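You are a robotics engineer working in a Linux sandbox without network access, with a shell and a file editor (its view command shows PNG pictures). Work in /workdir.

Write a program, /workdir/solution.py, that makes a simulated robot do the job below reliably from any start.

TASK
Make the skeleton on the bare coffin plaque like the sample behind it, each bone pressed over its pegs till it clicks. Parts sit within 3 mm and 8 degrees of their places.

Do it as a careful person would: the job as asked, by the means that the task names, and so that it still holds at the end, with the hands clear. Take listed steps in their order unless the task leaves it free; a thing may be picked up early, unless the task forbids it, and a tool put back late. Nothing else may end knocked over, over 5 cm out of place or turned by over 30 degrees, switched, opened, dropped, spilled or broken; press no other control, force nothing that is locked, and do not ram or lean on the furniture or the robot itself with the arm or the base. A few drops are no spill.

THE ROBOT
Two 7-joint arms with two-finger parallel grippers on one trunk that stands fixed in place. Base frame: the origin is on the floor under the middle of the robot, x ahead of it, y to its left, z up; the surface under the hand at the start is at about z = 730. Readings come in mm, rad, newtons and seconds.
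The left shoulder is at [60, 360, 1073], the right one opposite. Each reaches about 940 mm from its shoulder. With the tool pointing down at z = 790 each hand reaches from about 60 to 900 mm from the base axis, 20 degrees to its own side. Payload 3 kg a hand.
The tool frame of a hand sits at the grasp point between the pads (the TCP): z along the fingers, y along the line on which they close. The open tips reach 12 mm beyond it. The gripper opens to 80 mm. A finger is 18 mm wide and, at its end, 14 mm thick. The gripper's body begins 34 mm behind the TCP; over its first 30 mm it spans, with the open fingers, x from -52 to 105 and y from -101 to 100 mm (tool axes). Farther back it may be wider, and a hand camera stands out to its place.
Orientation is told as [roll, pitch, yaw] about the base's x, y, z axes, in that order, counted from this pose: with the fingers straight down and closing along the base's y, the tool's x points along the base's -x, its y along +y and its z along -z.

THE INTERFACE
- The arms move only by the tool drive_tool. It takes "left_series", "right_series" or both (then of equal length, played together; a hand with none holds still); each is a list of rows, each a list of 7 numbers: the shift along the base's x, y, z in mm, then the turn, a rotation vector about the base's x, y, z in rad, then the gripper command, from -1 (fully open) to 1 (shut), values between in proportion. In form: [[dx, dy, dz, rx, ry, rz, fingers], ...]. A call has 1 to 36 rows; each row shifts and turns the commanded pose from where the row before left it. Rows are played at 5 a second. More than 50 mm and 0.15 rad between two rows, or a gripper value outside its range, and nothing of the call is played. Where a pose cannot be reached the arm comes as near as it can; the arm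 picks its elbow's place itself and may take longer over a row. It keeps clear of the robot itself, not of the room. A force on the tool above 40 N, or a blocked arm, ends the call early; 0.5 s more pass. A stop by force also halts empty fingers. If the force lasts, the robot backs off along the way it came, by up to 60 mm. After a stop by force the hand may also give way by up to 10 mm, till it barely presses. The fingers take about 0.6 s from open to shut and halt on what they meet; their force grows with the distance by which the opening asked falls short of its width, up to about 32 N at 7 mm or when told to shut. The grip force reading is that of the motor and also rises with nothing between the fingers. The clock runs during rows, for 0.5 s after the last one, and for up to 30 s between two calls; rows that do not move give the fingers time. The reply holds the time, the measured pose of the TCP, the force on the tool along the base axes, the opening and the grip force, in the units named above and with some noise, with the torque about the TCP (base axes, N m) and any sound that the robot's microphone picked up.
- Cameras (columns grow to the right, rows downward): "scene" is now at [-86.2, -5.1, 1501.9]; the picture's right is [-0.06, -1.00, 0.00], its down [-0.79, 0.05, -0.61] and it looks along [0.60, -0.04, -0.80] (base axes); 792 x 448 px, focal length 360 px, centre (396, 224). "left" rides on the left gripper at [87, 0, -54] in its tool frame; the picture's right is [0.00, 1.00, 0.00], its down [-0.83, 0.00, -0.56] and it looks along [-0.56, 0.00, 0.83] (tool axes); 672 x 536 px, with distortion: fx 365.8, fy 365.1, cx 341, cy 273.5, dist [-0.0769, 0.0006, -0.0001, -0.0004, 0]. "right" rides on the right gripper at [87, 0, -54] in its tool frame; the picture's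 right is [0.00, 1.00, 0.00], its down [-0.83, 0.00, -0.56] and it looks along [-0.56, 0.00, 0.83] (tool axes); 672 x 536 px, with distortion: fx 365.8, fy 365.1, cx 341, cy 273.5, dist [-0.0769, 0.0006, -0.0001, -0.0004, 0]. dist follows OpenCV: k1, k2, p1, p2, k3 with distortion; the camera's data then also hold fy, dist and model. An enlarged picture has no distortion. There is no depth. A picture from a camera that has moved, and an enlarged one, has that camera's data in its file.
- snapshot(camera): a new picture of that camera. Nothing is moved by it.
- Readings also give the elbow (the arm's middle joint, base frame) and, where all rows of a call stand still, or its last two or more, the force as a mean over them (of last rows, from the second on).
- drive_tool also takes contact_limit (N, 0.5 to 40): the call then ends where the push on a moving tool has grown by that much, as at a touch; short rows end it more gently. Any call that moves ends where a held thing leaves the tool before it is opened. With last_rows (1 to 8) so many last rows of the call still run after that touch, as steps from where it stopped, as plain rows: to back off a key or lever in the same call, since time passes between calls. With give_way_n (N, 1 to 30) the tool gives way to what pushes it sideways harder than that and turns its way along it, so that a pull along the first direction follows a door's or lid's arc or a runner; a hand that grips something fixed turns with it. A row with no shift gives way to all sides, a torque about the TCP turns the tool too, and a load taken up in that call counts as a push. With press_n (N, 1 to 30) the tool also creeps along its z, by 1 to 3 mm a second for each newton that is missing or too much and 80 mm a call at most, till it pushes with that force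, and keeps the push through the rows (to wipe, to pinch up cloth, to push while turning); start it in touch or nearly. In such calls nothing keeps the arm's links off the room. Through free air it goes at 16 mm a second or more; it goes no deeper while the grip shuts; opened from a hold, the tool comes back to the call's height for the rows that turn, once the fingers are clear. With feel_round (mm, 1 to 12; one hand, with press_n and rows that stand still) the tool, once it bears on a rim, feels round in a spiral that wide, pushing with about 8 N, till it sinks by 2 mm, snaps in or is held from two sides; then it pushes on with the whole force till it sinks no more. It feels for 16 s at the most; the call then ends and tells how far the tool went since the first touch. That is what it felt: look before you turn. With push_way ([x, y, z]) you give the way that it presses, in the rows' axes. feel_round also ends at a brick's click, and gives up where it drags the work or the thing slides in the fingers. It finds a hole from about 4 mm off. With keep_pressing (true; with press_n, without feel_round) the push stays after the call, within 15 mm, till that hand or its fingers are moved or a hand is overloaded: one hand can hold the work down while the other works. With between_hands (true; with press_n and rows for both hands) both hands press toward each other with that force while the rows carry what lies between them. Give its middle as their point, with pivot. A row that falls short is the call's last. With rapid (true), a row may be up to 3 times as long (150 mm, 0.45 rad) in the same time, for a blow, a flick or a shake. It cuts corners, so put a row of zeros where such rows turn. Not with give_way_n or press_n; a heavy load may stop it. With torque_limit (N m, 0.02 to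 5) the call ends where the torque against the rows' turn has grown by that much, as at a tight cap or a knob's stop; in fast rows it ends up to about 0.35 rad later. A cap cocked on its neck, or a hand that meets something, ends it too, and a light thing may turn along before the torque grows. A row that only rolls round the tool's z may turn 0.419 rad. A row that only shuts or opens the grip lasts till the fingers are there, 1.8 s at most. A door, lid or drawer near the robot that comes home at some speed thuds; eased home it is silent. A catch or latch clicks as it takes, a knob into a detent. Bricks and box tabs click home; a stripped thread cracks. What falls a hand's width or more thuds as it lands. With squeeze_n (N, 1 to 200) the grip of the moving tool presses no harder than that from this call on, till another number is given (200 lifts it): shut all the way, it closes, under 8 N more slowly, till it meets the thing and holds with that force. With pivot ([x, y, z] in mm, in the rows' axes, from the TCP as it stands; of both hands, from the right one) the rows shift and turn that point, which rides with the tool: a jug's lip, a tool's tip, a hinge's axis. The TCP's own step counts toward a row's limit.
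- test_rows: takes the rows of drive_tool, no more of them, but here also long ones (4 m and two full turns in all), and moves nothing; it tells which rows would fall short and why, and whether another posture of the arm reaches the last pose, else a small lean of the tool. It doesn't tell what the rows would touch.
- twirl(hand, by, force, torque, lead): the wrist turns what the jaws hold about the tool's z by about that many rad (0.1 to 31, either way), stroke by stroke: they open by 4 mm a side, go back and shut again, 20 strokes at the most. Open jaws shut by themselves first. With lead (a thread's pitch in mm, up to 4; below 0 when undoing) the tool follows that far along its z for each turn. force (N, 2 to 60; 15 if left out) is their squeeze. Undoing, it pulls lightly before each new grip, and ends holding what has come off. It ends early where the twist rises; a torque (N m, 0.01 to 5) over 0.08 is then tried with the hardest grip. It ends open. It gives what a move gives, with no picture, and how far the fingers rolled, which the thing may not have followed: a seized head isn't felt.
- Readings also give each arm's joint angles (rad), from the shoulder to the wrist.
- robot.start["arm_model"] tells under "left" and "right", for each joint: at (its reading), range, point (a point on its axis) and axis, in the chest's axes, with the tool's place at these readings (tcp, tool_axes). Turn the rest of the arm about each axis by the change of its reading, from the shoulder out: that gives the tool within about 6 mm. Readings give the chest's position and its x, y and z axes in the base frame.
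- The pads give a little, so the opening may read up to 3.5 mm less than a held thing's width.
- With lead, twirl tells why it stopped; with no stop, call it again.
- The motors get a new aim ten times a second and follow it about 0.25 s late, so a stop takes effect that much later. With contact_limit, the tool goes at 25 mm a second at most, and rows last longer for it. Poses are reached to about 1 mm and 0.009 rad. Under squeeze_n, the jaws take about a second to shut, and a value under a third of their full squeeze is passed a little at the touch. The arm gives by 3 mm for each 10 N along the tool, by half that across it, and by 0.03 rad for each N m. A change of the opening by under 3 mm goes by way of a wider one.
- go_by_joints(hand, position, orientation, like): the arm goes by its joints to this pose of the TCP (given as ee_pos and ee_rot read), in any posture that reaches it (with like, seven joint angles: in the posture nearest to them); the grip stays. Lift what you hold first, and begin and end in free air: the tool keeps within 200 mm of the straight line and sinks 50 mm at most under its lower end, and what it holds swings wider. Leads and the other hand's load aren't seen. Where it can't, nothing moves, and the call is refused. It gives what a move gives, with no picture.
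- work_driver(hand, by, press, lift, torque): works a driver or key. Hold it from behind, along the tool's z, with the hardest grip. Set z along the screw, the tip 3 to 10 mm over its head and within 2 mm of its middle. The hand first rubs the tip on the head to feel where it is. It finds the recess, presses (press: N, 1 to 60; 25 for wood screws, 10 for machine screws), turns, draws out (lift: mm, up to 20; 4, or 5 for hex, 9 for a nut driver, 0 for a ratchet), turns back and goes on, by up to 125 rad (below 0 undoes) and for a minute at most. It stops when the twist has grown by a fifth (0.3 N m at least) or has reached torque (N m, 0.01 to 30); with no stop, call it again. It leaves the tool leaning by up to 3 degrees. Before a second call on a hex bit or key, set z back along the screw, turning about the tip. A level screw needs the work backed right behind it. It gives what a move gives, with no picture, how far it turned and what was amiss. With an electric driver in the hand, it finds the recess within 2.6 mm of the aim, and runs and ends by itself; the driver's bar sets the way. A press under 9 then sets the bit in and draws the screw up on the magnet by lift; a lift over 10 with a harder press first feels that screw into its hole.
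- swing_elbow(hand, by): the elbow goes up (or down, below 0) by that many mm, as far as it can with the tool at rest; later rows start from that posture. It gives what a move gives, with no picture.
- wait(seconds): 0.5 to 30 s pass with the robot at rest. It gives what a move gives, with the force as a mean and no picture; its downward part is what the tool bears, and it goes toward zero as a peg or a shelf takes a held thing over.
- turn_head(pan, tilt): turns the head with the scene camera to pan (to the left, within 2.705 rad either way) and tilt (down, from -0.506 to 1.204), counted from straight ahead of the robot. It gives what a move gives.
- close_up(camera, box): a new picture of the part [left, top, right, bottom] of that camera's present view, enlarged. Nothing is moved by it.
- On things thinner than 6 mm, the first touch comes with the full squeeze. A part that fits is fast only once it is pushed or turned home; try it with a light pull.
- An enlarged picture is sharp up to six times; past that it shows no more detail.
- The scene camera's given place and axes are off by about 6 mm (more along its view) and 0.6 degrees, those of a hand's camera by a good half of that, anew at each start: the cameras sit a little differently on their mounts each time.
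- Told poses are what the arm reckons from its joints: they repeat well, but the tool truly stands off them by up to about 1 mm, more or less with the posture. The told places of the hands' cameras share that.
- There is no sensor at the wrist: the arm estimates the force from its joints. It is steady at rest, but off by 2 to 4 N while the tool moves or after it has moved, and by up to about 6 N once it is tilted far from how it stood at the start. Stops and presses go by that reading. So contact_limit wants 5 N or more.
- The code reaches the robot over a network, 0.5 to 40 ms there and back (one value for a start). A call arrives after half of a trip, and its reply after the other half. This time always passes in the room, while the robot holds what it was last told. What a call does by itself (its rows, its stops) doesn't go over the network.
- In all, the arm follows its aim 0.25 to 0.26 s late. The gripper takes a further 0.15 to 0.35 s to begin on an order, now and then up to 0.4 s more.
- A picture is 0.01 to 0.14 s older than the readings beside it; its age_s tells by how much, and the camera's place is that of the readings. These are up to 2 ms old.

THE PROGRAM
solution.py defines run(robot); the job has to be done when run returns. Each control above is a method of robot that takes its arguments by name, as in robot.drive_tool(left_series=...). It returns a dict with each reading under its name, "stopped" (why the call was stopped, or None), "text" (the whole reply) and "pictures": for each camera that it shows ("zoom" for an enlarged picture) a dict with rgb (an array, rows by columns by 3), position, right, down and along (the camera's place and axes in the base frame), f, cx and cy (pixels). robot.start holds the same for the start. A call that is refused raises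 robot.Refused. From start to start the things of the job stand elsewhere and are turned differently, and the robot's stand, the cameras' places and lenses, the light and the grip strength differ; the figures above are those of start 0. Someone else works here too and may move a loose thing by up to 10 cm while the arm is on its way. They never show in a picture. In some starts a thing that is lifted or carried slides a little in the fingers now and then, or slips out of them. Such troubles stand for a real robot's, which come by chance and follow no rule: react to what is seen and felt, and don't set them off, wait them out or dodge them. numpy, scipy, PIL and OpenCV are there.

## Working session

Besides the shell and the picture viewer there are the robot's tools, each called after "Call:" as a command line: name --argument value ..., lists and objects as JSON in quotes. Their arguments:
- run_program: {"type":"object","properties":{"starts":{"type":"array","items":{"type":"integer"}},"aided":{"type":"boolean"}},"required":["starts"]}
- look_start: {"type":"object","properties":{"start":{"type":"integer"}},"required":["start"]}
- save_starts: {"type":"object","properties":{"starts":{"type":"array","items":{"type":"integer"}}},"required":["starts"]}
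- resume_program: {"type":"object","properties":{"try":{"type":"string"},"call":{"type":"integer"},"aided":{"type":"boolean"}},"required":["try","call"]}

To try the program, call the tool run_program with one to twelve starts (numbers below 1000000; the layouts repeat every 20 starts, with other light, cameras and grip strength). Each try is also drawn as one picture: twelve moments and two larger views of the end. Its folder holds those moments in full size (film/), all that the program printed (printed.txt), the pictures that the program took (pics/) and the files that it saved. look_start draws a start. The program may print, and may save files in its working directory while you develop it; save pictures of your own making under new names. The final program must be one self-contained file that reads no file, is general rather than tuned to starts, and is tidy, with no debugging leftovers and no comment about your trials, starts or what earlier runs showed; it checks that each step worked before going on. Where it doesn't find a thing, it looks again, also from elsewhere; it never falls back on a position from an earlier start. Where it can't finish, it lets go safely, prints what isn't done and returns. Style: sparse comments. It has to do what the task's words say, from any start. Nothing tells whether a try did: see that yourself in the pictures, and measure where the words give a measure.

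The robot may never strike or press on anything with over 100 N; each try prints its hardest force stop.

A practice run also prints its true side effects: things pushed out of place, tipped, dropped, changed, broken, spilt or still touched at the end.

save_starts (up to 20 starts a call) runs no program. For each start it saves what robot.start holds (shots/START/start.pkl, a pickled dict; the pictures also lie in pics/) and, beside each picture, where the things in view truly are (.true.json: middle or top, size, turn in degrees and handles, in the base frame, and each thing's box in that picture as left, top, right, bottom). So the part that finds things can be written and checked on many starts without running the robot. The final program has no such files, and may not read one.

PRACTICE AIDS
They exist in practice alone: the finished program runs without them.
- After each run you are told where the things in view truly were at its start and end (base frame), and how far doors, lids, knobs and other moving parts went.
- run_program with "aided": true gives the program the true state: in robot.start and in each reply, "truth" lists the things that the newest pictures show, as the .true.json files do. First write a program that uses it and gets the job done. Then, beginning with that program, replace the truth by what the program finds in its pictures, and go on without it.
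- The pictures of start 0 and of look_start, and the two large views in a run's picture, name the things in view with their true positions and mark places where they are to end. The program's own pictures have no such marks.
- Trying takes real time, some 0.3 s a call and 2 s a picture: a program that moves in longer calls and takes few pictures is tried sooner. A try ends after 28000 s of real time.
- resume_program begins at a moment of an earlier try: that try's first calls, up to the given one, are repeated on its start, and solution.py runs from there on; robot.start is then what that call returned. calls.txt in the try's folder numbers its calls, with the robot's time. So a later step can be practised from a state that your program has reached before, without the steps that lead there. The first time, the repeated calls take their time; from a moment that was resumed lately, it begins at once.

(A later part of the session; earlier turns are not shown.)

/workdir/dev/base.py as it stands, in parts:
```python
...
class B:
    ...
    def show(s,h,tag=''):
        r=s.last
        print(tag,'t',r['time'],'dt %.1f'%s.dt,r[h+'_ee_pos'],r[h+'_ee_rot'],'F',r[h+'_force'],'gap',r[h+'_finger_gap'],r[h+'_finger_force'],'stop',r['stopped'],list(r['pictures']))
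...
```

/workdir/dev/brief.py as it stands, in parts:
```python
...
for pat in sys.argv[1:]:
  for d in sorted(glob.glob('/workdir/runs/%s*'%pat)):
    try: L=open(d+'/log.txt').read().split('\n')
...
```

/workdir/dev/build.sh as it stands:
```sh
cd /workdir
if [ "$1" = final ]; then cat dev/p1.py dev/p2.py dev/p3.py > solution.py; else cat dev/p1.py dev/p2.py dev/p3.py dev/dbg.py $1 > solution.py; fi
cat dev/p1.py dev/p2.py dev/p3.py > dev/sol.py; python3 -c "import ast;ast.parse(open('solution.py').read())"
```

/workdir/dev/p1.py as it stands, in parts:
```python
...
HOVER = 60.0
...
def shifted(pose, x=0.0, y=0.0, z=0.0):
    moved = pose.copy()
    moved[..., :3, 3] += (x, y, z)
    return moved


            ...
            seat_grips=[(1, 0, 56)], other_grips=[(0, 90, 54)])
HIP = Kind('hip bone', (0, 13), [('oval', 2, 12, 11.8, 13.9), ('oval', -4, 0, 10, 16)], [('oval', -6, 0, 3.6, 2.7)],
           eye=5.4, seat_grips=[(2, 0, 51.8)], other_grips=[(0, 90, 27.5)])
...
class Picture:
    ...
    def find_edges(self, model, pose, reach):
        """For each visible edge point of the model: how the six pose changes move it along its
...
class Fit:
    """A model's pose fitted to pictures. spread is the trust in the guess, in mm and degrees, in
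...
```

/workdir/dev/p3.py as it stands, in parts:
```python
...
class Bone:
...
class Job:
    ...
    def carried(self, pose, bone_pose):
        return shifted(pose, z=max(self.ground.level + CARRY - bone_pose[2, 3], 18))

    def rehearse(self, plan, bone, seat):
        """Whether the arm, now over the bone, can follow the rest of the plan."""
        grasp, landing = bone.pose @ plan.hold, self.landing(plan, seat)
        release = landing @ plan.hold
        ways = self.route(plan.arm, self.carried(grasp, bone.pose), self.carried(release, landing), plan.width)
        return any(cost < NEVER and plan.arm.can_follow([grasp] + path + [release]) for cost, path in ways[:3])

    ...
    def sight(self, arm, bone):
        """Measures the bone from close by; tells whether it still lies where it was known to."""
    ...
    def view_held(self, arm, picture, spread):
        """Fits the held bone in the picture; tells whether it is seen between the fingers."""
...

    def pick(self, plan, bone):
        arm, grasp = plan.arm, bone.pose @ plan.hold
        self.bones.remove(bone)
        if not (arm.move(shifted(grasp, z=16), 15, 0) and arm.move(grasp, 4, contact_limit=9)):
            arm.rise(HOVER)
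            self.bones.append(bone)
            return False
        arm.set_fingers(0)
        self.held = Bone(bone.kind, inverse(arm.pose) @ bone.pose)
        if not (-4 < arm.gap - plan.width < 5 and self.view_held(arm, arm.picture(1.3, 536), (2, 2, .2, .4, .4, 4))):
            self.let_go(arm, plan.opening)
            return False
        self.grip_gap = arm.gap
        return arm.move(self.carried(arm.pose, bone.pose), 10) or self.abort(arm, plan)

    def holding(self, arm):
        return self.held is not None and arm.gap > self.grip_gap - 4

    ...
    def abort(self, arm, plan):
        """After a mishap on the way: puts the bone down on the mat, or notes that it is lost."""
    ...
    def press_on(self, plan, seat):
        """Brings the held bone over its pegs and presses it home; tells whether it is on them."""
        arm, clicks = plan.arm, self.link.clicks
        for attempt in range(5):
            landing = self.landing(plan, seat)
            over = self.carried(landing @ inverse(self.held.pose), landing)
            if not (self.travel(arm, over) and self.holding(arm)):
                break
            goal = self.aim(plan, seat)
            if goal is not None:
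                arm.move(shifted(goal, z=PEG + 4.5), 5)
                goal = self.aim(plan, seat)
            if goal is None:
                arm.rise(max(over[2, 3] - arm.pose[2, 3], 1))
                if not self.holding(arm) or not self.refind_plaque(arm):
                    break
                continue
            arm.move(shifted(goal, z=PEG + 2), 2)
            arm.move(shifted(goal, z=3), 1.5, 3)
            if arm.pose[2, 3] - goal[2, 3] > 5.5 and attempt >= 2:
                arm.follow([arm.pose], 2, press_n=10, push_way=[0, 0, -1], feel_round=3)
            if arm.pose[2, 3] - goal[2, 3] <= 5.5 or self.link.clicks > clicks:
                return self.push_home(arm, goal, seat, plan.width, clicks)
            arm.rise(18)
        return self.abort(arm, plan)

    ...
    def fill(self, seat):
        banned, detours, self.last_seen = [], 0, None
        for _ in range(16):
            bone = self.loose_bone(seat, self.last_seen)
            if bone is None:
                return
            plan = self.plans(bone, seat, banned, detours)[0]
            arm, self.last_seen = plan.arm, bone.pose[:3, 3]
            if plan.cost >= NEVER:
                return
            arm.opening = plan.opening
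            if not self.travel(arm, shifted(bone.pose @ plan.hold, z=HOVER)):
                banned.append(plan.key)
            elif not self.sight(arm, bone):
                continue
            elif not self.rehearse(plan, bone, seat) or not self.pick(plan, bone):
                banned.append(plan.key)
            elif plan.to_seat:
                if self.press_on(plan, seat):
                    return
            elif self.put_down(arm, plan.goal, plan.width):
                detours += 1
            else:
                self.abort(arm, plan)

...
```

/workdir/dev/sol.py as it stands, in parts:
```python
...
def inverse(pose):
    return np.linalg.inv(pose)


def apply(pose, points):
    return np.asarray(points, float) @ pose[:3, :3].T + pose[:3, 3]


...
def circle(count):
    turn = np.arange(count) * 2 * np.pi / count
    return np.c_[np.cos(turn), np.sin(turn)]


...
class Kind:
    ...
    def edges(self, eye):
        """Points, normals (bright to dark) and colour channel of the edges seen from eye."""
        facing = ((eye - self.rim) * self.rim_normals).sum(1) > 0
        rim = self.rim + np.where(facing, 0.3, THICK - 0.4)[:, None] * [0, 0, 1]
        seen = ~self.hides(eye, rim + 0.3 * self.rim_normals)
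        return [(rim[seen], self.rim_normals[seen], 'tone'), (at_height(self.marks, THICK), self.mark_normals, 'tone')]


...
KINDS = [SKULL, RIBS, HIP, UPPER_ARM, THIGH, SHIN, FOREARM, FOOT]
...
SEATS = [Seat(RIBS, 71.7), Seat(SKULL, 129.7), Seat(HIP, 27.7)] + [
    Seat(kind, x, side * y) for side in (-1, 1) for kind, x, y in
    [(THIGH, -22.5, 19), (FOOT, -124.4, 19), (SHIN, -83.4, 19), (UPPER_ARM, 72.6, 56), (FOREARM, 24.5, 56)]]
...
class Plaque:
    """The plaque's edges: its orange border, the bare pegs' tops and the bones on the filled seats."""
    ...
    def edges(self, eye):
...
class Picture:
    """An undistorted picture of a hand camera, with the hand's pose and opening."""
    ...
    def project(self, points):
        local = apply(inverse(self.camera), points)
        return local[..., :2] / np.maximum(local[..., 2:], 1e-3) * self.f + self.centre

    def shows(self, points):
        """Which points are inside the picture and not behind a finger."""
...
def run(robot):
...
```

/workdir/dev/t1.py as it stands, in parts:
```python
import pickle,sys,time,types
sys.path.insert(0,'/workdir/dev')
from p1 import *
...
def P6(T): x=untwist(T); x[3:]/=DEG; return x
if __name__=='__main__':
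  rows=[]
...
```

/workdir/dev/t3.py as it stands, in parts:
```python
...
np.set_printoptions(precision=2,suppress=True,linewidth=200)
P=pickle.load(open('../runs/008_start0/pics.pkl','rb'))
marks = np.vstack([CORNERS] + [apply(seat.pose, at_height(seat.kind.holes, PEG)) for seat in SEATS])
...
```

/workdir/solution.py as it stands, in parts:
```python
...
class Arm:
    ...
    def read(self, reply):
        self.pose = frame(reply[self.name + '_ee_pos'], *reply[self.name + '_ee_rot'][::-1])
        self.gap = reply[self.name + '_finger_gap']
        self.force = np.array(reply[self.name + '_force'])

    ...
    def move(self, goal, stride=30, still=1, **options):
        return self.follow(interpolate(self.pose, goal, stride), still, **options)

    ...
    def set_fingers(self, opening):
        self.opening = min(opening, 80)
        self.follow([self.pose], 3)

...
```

```bash
cd /workdir; python3 dev/brief.py 010; grep -h -E "calib|touch" runs/010*/log.txt | cut -c1-130
```

```text
== 010_start0 All bones clicked home and were seen in place.
 333.8 pick False gap 32.1 of 14
 342.2 sight FALSE
 351.2 scan left [439.27 180.71 739.45] True 4
 351.2 PLAN left foot bone [448.99 231.86 739.45 32.75] 6.4 ('right', (10.5, 0, 14), 1, 15) [450. 180. 0.] call 270
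 485.9 END real 809 s
== 010_start18 All bones clicked home and were seen in place.
 89.4 PLAN rib cage [771.82 225.55 738.69 -51.87] 7.4 ('left', (1, 0, 56), 0, 0) [720. 240. -60.] call 66
 158.3 at [0.21 0.65 5.98] [-0.18 0.09 -0.21] F [ 1.4 -1.1 2.8]
 165.0 at [0.41 0.63 6.08] [-0.09 -0.15 -0.11] F [-0.5 -0.4 4.3]
 171.5 at [0.36 0.25 5.87] [0.08 0.4 0.06] F [ 0.4 -1.7 3.5]
 175.5 !! right stopped in row 3 (right hand): it sank and bears again, or is held from two sides; the commanded pose is now t [703.5 36.3 765.2] [ 0.
 473.4 END real 808 s
== 010_start7 All bones clicked home and were seen in place.
 98.6 PLAN rib cage [813.76 424.19 738.81 117.59] 5.1 ('left', (1, 0, 56), 1, 15) seat call 66
 130.3 PLAN skull [ 902.13 -152.68 739.27 -126.9 ] 16.5 ('right', (3, 0, 42), 0, 45) [ 660. -180. -30.] call 88
 194.8 PLAN hip bone [ 754.5 -199.14 739.27 10.91] 10.0 ('right', (2, 0, 51.8), 0, 0) [ 780. -180. -30.] call 136
 204.0 fit sight hip bone #33 0.64 235 [-0.03 0.01 -0.22 -0.02 1.07 -0.01]
 235.6 fit track_plaque plaque #38 0.75 646 [-2.85 -0.61 -0.03 -0.11 -0.36 0.12]
 401.0 PLAN left thigh bone [724.85 466.96 738.8 8.08] 10.8 ('left', (0, 90, 63.6), 1, 30) [720. 450. 0.] call 282
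 456.5 fit view_held foot bone #75 0.31 191 [-0.32 1.57 -0.03 -0. 0.03 11.51]
 456.5 fit view_held foot bone #75 0.31 200 [-0.79 2.23 -1.28 3.16 3.89 11.73]
 456.5 fit view_held foot bone #75 0.17 186 [-6.11 -0.29 9.13 1.57 15.19 1.25]
 456.5 fit view_held foot bone #75 0.78 198 [ 3.12 2.63 0.09 -0.54 -0.58 0.77]
 456.5 fit view_held foot bone #75 0.83 198 [-0.9 2.72 3.44 0.2 1.56 0.72]
 456.5 fit view_held foot bone #75 0.26 200 [ 1.09 5.01 -0.88 18.01 1.45 10.06]
 456.5 fit view_held foot bone #75 0.82 197 [-4.17 2.69 2.42 0.18 12.93 0.58]
 456.5 fit view_held foot bone #75 0.34 194 [ 0.69 1.48 -3.46 0.38 3.58 2.17]
 456.5 fit view_held foot bone #75 0.80 198 [-1.33 2.49 -0.07 -0.21 -0.07 10.72]
 513.4 at [0.88 0.21 7.21] [ 0.02 0.09 -0.04] F [ 0.3 -1.3 5.8]
 520.3 at [1. 0.69 7.02] [ 0.04 -0.15 0.35] F [-0.4 -2. 6.8]
 532.3 PLAN left forearm bone [770.42 301.75 738.8 -9.81] 4.2 ('left', (0, 0, 12.2), 0, 15) seat call 397
 543.0 fit view_held forearm bone #94 0.78 297 [-0.69 2.54 -0.03 0.03 -0.48 1.66]
 563.9 END real 912 s
  36.3   touch left [502.76 -64.01 745.15] 747.206506278057
  36.3 calib left [ 1.45 -0.47  3.98  0.11 -0.12 -0.15] [525.27 -64.   747.21   0.     0.     0.14]
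  77.7   touch right [501.7  -64.09 746.11] 747.4561564148106
  77.7 calib right [ 4.31  1.54  6.19 -0.13 -0.07 -0.07] [524.21 -64.11 747.46   0.     0.    -0.11]
  36.8   touch left [553.37  34.77 745.5 ] 746.6938503141942
  36.8 calib left [ 2.11  3.16  2.66 -0.01 -0.02 -0.08] [575.88  34.75 746.69   0.     0.    -0.01]
  78.1   touch right [553.24  35.91 745.73] 746.9812194402849
  78.1 calib right [-1.87  1.18 -1.65  0.02 -0.06 -0.  ] [575.74  35.92 746.98   0.     0.    -0.03]
  39.1   touch left [703.   137.03 744.97] 746.8001714962119
  39.1 calib left [ 1.13 -1.68  2.52 -0.19  0.14 -0.22] [725.49 137.04 746.8    0.     0.     0.05]
  87.8   touch right [701.73 135.65 746.7 ] 747.2697931820293
  87.8 calib right [-1.2   1.72 -3.53 -0.18  0.18 -0.09] [724.21 135.75 747.27   0.     0.     0.24]
```

View /workdir/runs/010_start7/film.png

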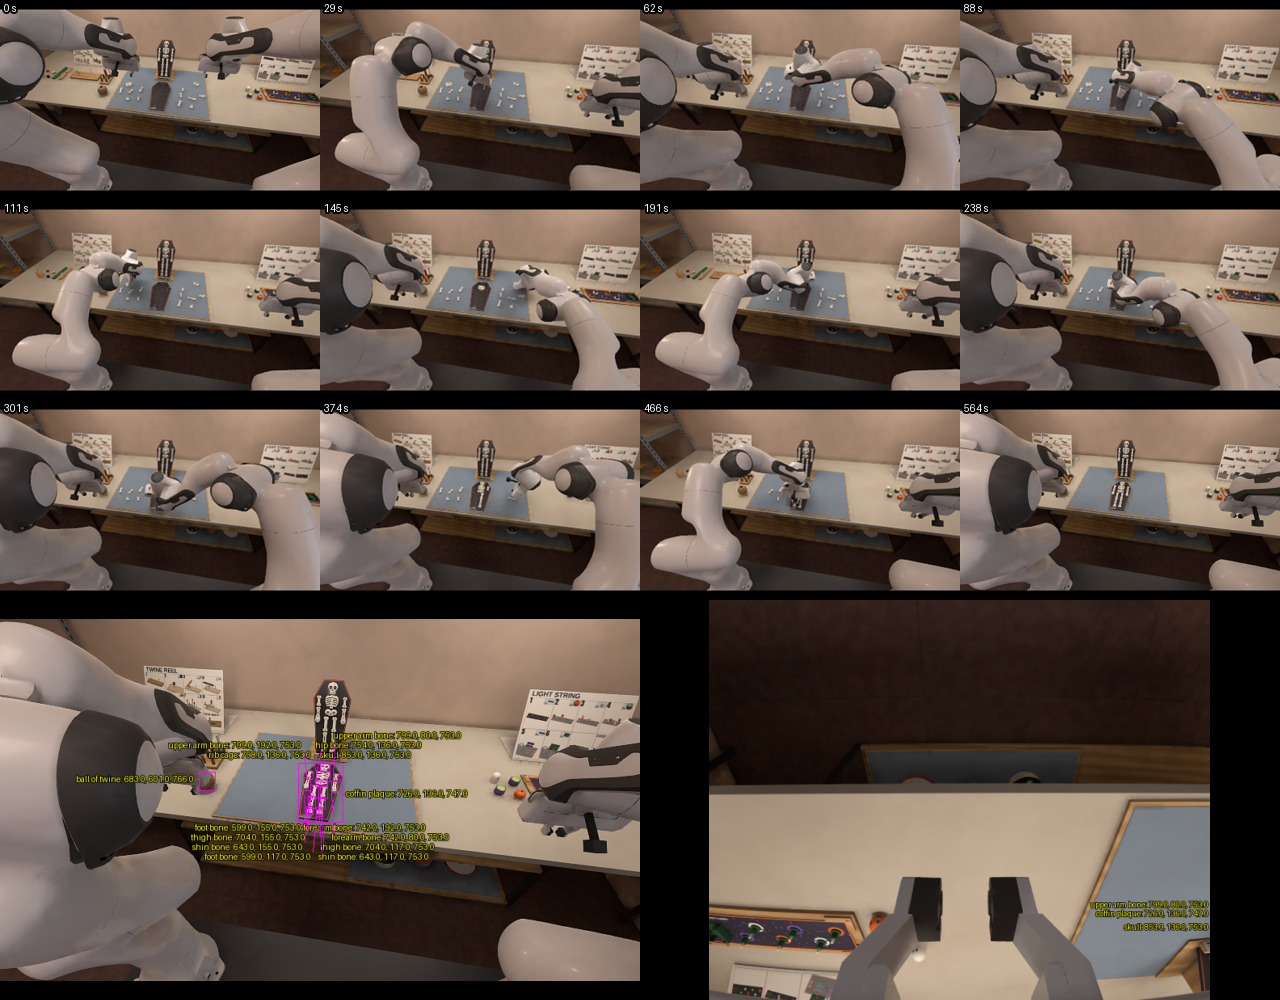

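```bash
cd /workdir; awk '$1>=322 && $1<=352' runs/010_start0/log.txt | cut -c1-140; echo; awk '$1>=138 && $1<=185' runs/010_start18/log.txt | cut -c1-140; echo;  awk '$1>=497 && $1<=532' runs/010_start7/log.txt | cut -c1-140
cat > dev/show.py <<'E'
"""show.py RUN n1 n2 ... : pictures with the fitted edges -> /tmp/show.png"""
import sys,glob,pickle,numpy as np,cv2,json
sys.path.insert(0,'/workdir/dev')
from sol import *
def load(run):
    d=glob.glob('/workdir/runs/%s*'%run)[0] if not run.startswith('/') else run
    d='/workdir/runs/'+run if glob.glob('/workdir/runs/'+run) else d
    return d,pickle.load(open(d+'/pics.pkl','rb')),sorted(glob.glob(d+'/pics/*_zoom.png'),key=lambda f:int(f.split('/')[-1].split('_')[0]))
class A: pass
def picture(P,F,n):
    p=P[n]; a=A(); a.mount,a.pose,a.gap=p['mount'],p['hand'],p['gap']
    rgb=cv2.imread(F[n])[...,::-1]; T=p['told']
    return Picture(dict(rgb=rgb,f=p['f'],cx=p['centre'][0],cy=p['centre'][1],right=T[:3,0],down=T[:3,1],along=T[:3,2],position=T[:3,3]),a)
def model(m):
    if isinstance(m,str): return [k for k in KINDS if k.name==m][0]
    return Plaque([SEATS[i] for i in m[0]],None if m[1] is None else SEATS[m[1]])
if __name__=='__main__':
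    d,P,F=load(sys.argv[1]); out=[]
    for n in map(int,sys.argv[2:]):
        pic=picture(P,F,n); im=cv2.imread(F[n]); best={}
        for who,m,g,pose,sc in P[n].get('fits',[]):
            k=(who,str(m))
            if k not in best or sc>best[k][2]: best[k]=(m,pose,sc)
        for m,pose,sc in best.values():
            for pts,_,_ in model(m).edges(apply(inverse(pose),pic.eye)):
                w=apply(pose,pts); w=w[pic.shows(w)]
                for u,v in pic.project(w): cv2.circle(im,(int(round(u*4)),int(round(v*4))),3,(0,0,255) if isinstance(m,str) else (0,255,0),-1,shift=2)
        cv2.putText(im,'#%d'%n,(5,22),0,.7,(0,255,255),2); out.append(cv2.resize(im,(672,536)))
    while len(out)%2 and len(out)>1: out.append(out[0]*0)
    im=np.vstack([np.hstack(out[i:i+2]) for i in range(0,len(out),2)])
    cv2.imwrite('/tmp/show.png',im)
E
```

```text
 322.1      at [0.12 0.04 2.56] [-0.03  0.18  0.08] F [0.7 0.4 3.5]
 322.1    !! drive_tool ['heard: snap'] call 255
 323.8      at [ 0.32 -0.16 -0.34] [-0.03  0.01  0.08] F [-1.1 -0.4  6.1]
 327.0       fit track_plaque plaque #62 0.67 613 [ 0.33  0.08 -0.57 -0.09 -0.09 -0.05]
 327.0   PRESSED left thigh bone True 9 9
 327.0 -- call 258
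 327.0 PLAN left foot bone [440.37 181.17 739.2   30.19] 0.0 ('left', (10.5, 0, 14), 0, 30) seat
 329.3       fit sight foot bone #63 0.94 212 [-0.04 -0.06 -0.17 -0.33  0.76 -0.06]
 329.3       fit sight foot bone #63 0.85 212 [ 0.01  0.11 -0.    0.    0.    0.09]
 333.8   pick False gap 32.1 of 14
 333.8 -- call 265
 333.8 PLAN left foot bone [439.27 180.71 739.45  30.1 ] 1.2 ('right', (10.5, 0, 14), 0, 30) seat
 342.2    sight FALSE
 342.2 -- call 270
 351.2   scan left [439.27 180.71 739.45] True 4
 351.2 PLAN left foot bone [448.99 231.86 739.45  32.75] 6.4 ('right', (10.5, 0, 14), 1, 15) [450. 180.   0.]

 143.2       fit sight skull #26 0.86 408 [-0.32  0.14 -0.66  1.69  0.9  -0.45]
 143.2       fit sight skull #26 0.77 408 [ 1.23 -0.59 -0.01  0.   -0.   -0.27]
 148.0       fit view_held skull #27 0.77 384 [-0.44  0.96 -0.11 -0.07 -0.55  1.12]
 149.7   pick True gap 40.6 of 42
 153.9       fit view_held skull #28 0.80 383 [ 1.51  0.19  0.   -0.26  0.34  0.87]
 153.9       fit track_plaque plaque #28 0.79 301 [ 1.11  1.33  0.86 -0.08 -0.44  0.05]
 155.1       fit view_held skull #29 0.80 386 [ 0.39  0.33 -0.13 -0.27 -0.06  0.01]
 155.1       fit track_plaque plaque #29 0.84 255 [ 0.06 -0.03  0.62 -0.07 -0.44 -0.07]
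 156.2      at [0.61 0.25 9.68] [ 0.31 -0.03  0.04] F [ 0.7 -0.4 -2.5]
 158.3      at [0.21 0.65 5.98] [-0.18  0.09 -0.21] F [ 1.4 -1.1  2.8]
 160.4       fit view_held skull #30 0.74 386 [-0.57  0.38  0.17 -0.26  0.29  0.03]
 160.4       fit track_plaque plaque #30 0.76 318 [-0.16  0.19  0.76 -0.07 -0.45  0.03]
 161.8       fit view_held skull #31 0.80 385 [ 0.36 -0.45  0.02 -0.18 -0.05  0.08]
 161.8       fit track_plaque plaque #31 0.85 253 [ 0.14 -0.14  0.68 -0.05 -0.46 -0.06]
 162.9      at [ 0.21 -0.37 10.28] [0.23 0.24 0.15] F [ 0.4  0.4 -1.6]
 165.0      at [0.41 0.63 6.08] [-0.09 -0.15 -0.11] F [-0.5 -0.4  4.3]
 167.1       fit view_held skull #32 0.79 386 [-0.03  0.03 -0.15 -0.15 -0.13  0.08]
 167.1       fit track_plaque plaque #32 0.77 304 [ 0.13 -0.22  0.78 -0.04 -0.45  0.08]
 168.3       fit view_held skull #33 0.81 386 [-0.    0.26 -0.09 -0.16  0.11 -0.01]
 168.3       fit track_plaque plaque #33 0.86 253 [-0.12  0.59  0.66 -0.08 -0.46 -0.04]
 169.4      at [0.06 0.05 9.77] [ 0.02 -0.23  0.05] F [ 1.4 -1.2 -0.4]
 171.5      at [0.36 0.25 5.87] [0.08 0.4  0.06] F [ 0.4 -1.7  3.5]
 171.5    !! drive_tool ['heard: snap'] call 139
 175.5    !! right stopped in row 3 (right hand): it sank and bears again, or is held from two sides; the commanded pose is now t [703.5  36
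 178.7       fit track_plaque plaque #34 0.81 252 [-1.27 -0.24  1.22 -0.04 -0.45  0.11]
 178.7   PRESSED skull True 2 2
 178.7 -- call 142
 178.7 PLAN hip bone [ 606.03 -298.51  738.98   10.82] 0.6 ('right', (2, 0, 51.8), 0, 30) seat
 184.4       fit sight hip bone #35 0.71 235 [-0.15 -0.06  0.08 -0.41  0.99 -0.22]
 184.4       fit sight hip bone #35 0.73 235 [ 0.19  0.1  -0.    0.   -0.    1.38]

 500.5       fit view_held upper arm bone #85 0.66 111 [-0.18  0.91 -0.02  0.04  0.03 -0.29]
 502.1   pick True gap 10.6 of 10.4
 508.6       fit view_held upper arm bone #86 0.68 111 [-1.14 -0.96  0.06  0.06  0.29  0.06]
 508.6       fit track_plaque plaque #86 0.74 652 [ 0.74 -1.97 -0.87  0.32 -0.34  0.46]
 510.0       fit view_held upper arm bone #87 0.71 110 [0.05 0.08 0.09 0.01 0.28 0.98]
 510.0       fit track_plaque plaque #87 0.75 583 [-0.22  0.02 -0.92  0.37 -0.35  0.04]
 511.2      at [ 0.08  0.21 10.11] [ 0.05 -0.2   0.33] F [-0.4 -0.6 -1.1]
 513.4      at [0.88 0.21 7.21] [ 0.02  0.09 -0.04] F [ 0.3 -1.3  5.8]
 515.5       fit view_held upper arm bone #88 0.74 109 [-0.18  0.18  0.06  0.02  0.18  0.02]
 515.5       fit track_plaque plaque #88 0.73 668 [ 0.03 -0.19 -1.1   0.31 -0.49  0.04]
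 517.0       fit view_held upper arm bone #89 0.77 110 [ 0.11 -0.05  0.    0.02  0.33  0.41]
 517.0       fit track_plaque plaque #89 0.73 590 [-0.11 -0.05 -0.91  0.38 -0.36 -0.01]
 518.2      at [-0.7   0.19  9.92] [ 0.17 -0.2  -0.14] F [ 0.6 -2.4  0.4]
 520.3      at [1.   0.69 7.02] [ 0.04 -0.15  0.35] F [-0.4 -2.   6.8]
 522.5       fit view_held upper arm bone #90 0.78 110 [-0.01 -0.1   0.03  0.04  0.13 -0.99]
 522.5       fit track_plaque plaque #90 0.74 682 [ 0.11  0.14 -0.79  0.35 -0.4  -0.04]
 523.9       fit view_held upper arm bone #91 0.78 110 [-0.17  0.06  0.04  0.06  0.09  0.07]
 523.9       fit track_plaque plaque #91 0.76 588 [-0.09 -0.15 -0.89  0.39 -0.45  0.09]
 525.1      at [-0.34 -0.54 10.43] [-0.28 -0.25  0.12] F [ 1.2 -0.4 -0.6]
 527.3      at [-0.04 -0.24  2.23] [-0.01  0.04 -0.14] F [ 0.7 -3.4  1.3]
 527.3    !! drive_tool ['heard: snap'] call 394
 528.8      at [ 0.26 -0.44 -0.67] [-0.25 -0.07 -0.25] F [ 1.4 -3.3  3.3]
```

```bash
cd /workdir; python3 dev/show.py 010_start0 63 64 && cp /tmp/show.png /tmp/a.png; python3 dev/show.py 010_start18 26 29 && cp /tmp/show.png /tmp/b.png; python3 dev/show.py 010_start7 75 89; python3 -c "
import cv2,numpy as np
cv2.imwrite('/tmp/show.png',np.vstack([cv2.imread(f) for f in ('/tmp/a.png','/tmp/b.png','/tmp/show.png')]))"
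```

```text
(no output)
```

View /tmp/show.png

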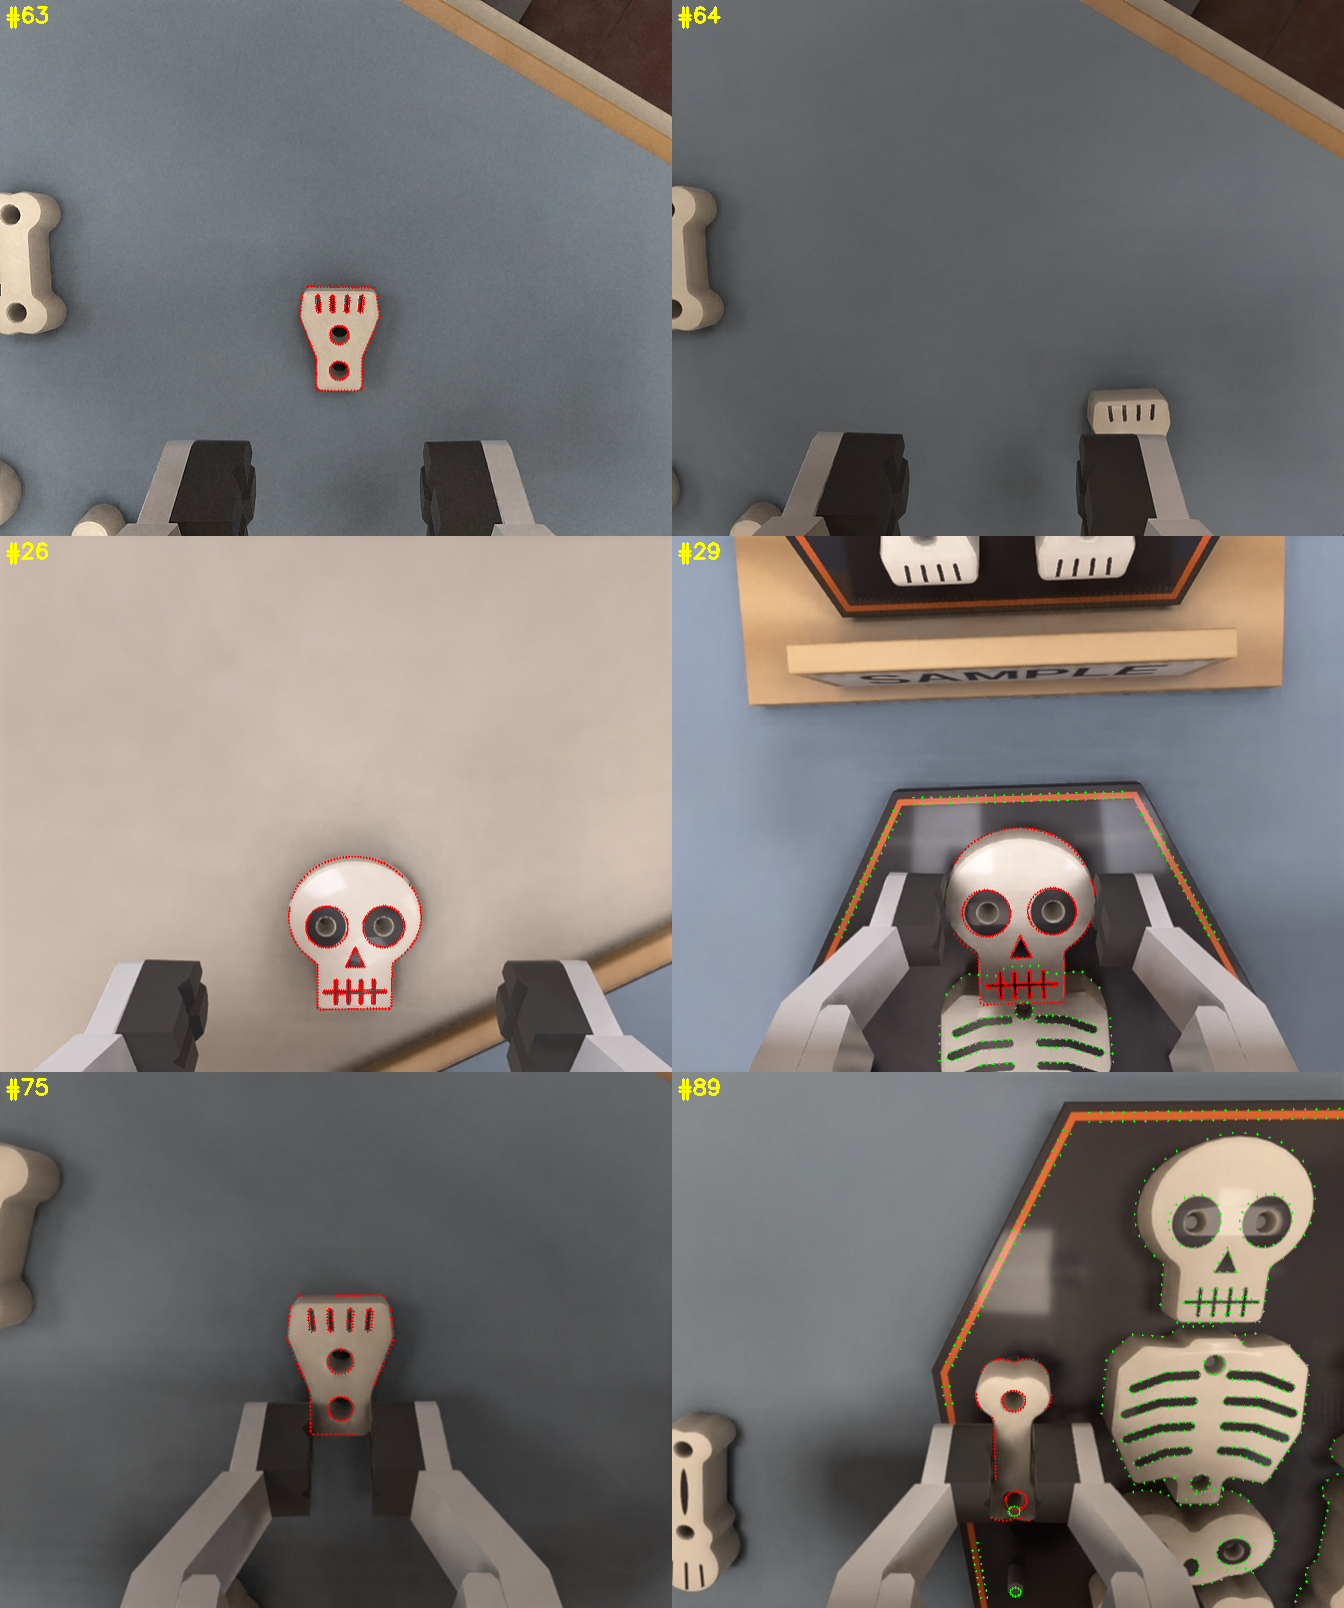

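```bash
cd /workdir/dev; cat > resid.py <<'E'
import sys
from show import *
from collections import defaultdict
acc=defaultdict(list)
for run in sys.argv[1:]:
    d,P,F=load(run)
    for n,p in enumerate(P):
        fs=[f for f in p.get('fits',[]) if f[0] in('sight','view_held') and f[4]>.6]
        if not fs: continue
        who,m,g,pose,sc=max(fs,key=lambda f:f[4]) if fs[0][0]=='view_held' else fs[-1]
        k=model(m); pic=picture(P,F,n)
        pose=Fit([pic],k,pose,(2,2,.3,.3,.3,2),1.5).pose
        eye=apply(inverse(pose),pic.eye); gr=k.edges(eye)
        pts,nr=(np.vstack([g[i] for g in gr]) for i in (0,1)); s=pic.shows(apply(pose,pts))
        _,off,cl,_=pic.find_edges(k,pose,1.2)
        acc[m].append(np.c_[pts[s],nr[s][:,:2],off,cl])
tiles=[]
for k in KINDS:
    a=np.vstack(acc[k.name]); im=np.full((440,320,3),255,np.uint8); S=5
    def px(p): return (int((160-p[1]*S)*4),int((200-p[0]*S)*4))
    keys=np.round(a[:,:3]*10).astype(int)
    for key in np.unique(keys,axis=0):
        b=a[(keys==key).all(1)&(a[:,6]>.5)]
        cv2.circle(im,px(key/10),2,(0,0,0),-1,shift=2)
        if len(b)<2: continue
        o=np.median(b[:,5]); col=(255,0,0) if key[2]<20 else (0,0,255)
        cv2.line(im,px(b[0]),px(b[0,:2]+b[0,3:5]*o*8),col,1,cv2.LINE_AA,shift=2)
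    cv2.putText(im,k.name+' x8 n=%d'%len(acc[k.name]),(3,20),0,.5,(0,0,0),1); tiles.append(im)
cv2.imwrite('/tmp/show.png',np.vstack([np.hstack(tiles[:4]),np.hstack(tiles[4:])]))
E
python3 resid.py 010_start0 010_start7 010_start18 008_start0
```

```text
(no output)
```

View /tmp/show.png

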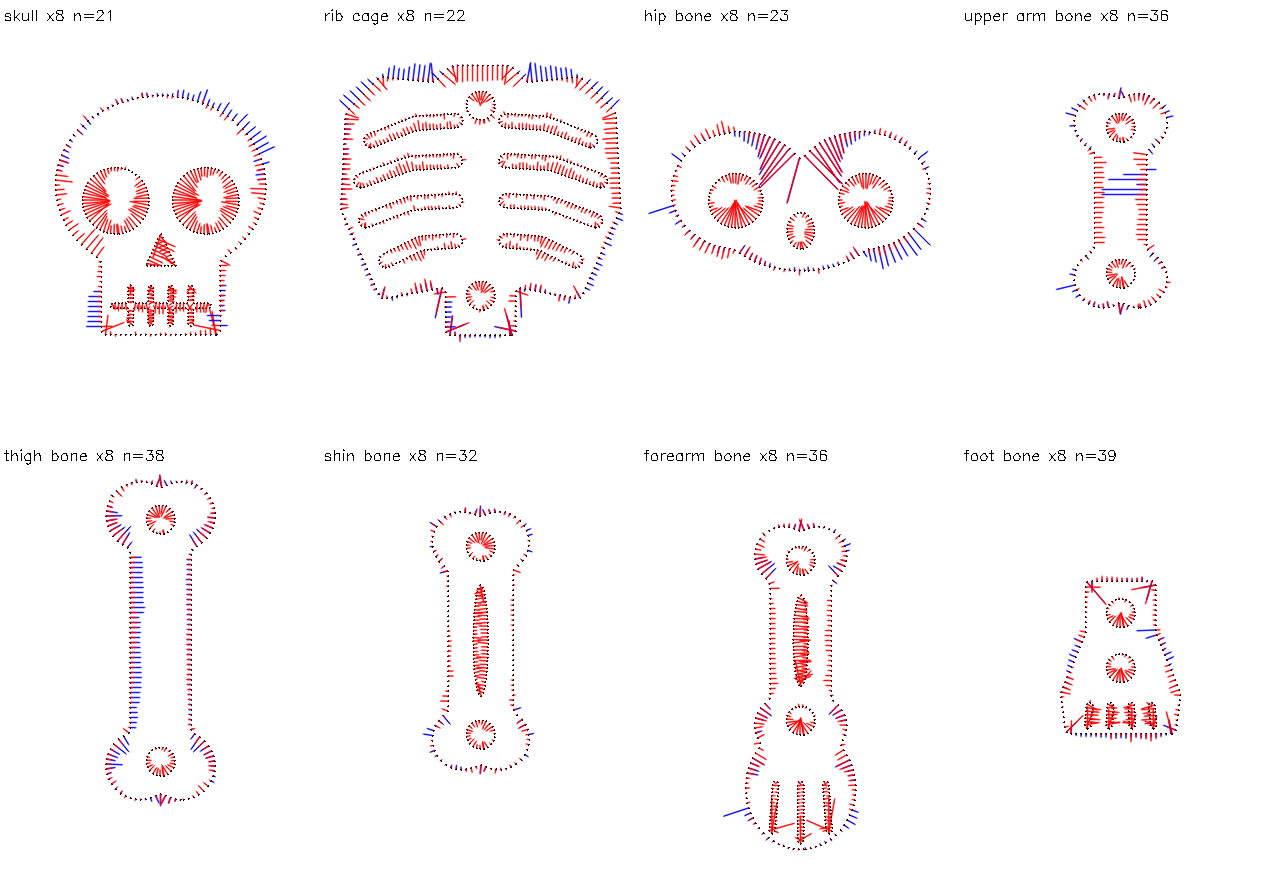

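```bash
cd /workdir/dev; stat -c '%n %w %y' ../runs/010_start*/solution.py ../runs/010_start*/film.png | cut -c1-120; cat > ed.py <<'E'
def sub(f,a,b):
    s=open(f).read(); assert s.count(a)==1,(f,a,s.count(a)); open(f,'w').write(s.replace(a,b))
def cut(f,a,b,new):
    s=open(f).read(); assert s.count(a)==1 and s.count(b)>=1,(f,a,b); i=s.index(a); j=s.index(b,i); open(f,'w').write(s[:i]+new+s[j:])
E
python3 - <<'E'
from ed import *
sub('p1.py',"('oval', 2, 12, 11.8, 13.9)","('oval', 1.8, 12.7, 11.8, 13.1)")
sub('p1.py',"('oval', -4, 0, 10, 16)], [('oval', -6, 0, 3.6, 2.7)]","('oval', -4.2, 0, 10, 16)], [('oval', -6.2, 0, 3.6, 2.7)]")
sub('p3.py','''            elif not self.rehearse(plan, bone, seat) or not self.pick(plan, bone):
                banned.append(plan.key)
''','''            elif not self.rehearse(plan, bone, seat):
                banned.append(plan.key)
            elif not self.pick(plan, bone):
                if bone in self.bones and self.sight(arm, bone):
                    banned.append(plan.key)
''')
cut('p3.py','    def pick(self, plan, bone):','    def holding(self, arm):','''    def pick(self, plan, bone):
        arm, grasp = plan.arm, bone.pose @ plan.hold
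        if arm.move(shifted(grasp, z=16), 15, 0) and arm.move(grasp, 4, contact_limit=9):
            arm.set_fingers(0)
            self.held, self.grip_gap = Bone(bone.kind, inverse(arm.pose) @ bone.pose), arm.gap
            if -4 < arm.gap - plan.width < 5 and self.view_held(arm, arm.picture(1.3, 536), (2, 2, .2, .4, .4, 4)):
                self.bones.remove(bone)
                return arm.move(self.carried(arm.pose, bone.pose), 10) or self.abort(arm, plan)
            self.held = None
            arm.set_fingers(plan.opening)
        arm.move(shifted(grasp, z=HOVER), 15)
        return False

''')
sub('p3.py',"> 5.5 and attempt >= 2:","> 5.5 and attempt >= 1:")
E
cd ..; sh dev/build.sh
```

```text
../runs/010_start0/solution.py 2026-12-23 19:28:35.533333398 +0000 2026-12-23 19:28:35.536041157 +0000
../runs/010_start18/solution.py 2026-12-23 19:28:36.045333419 +0000 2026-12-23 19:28:36.049496014 +0000
../runs/010_start7/solution.py 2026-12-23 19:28:37.045333461 +0000 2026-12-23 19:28:37.046858288 +0000
../runs/010_start0/film.png 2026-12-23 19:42:31.985368678 +0000 1970-01-01 00:00:00.000000000 +0000
../runs/010_start18/film.png 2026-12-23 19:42:31.565368660 +0000 1970-01-01 00:00:00.000000000 +0000
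../runs/010_start7/film.png 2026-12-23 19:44:28.937373611 +0000 1970-01-01 00:00:00.000000000 +0000
```

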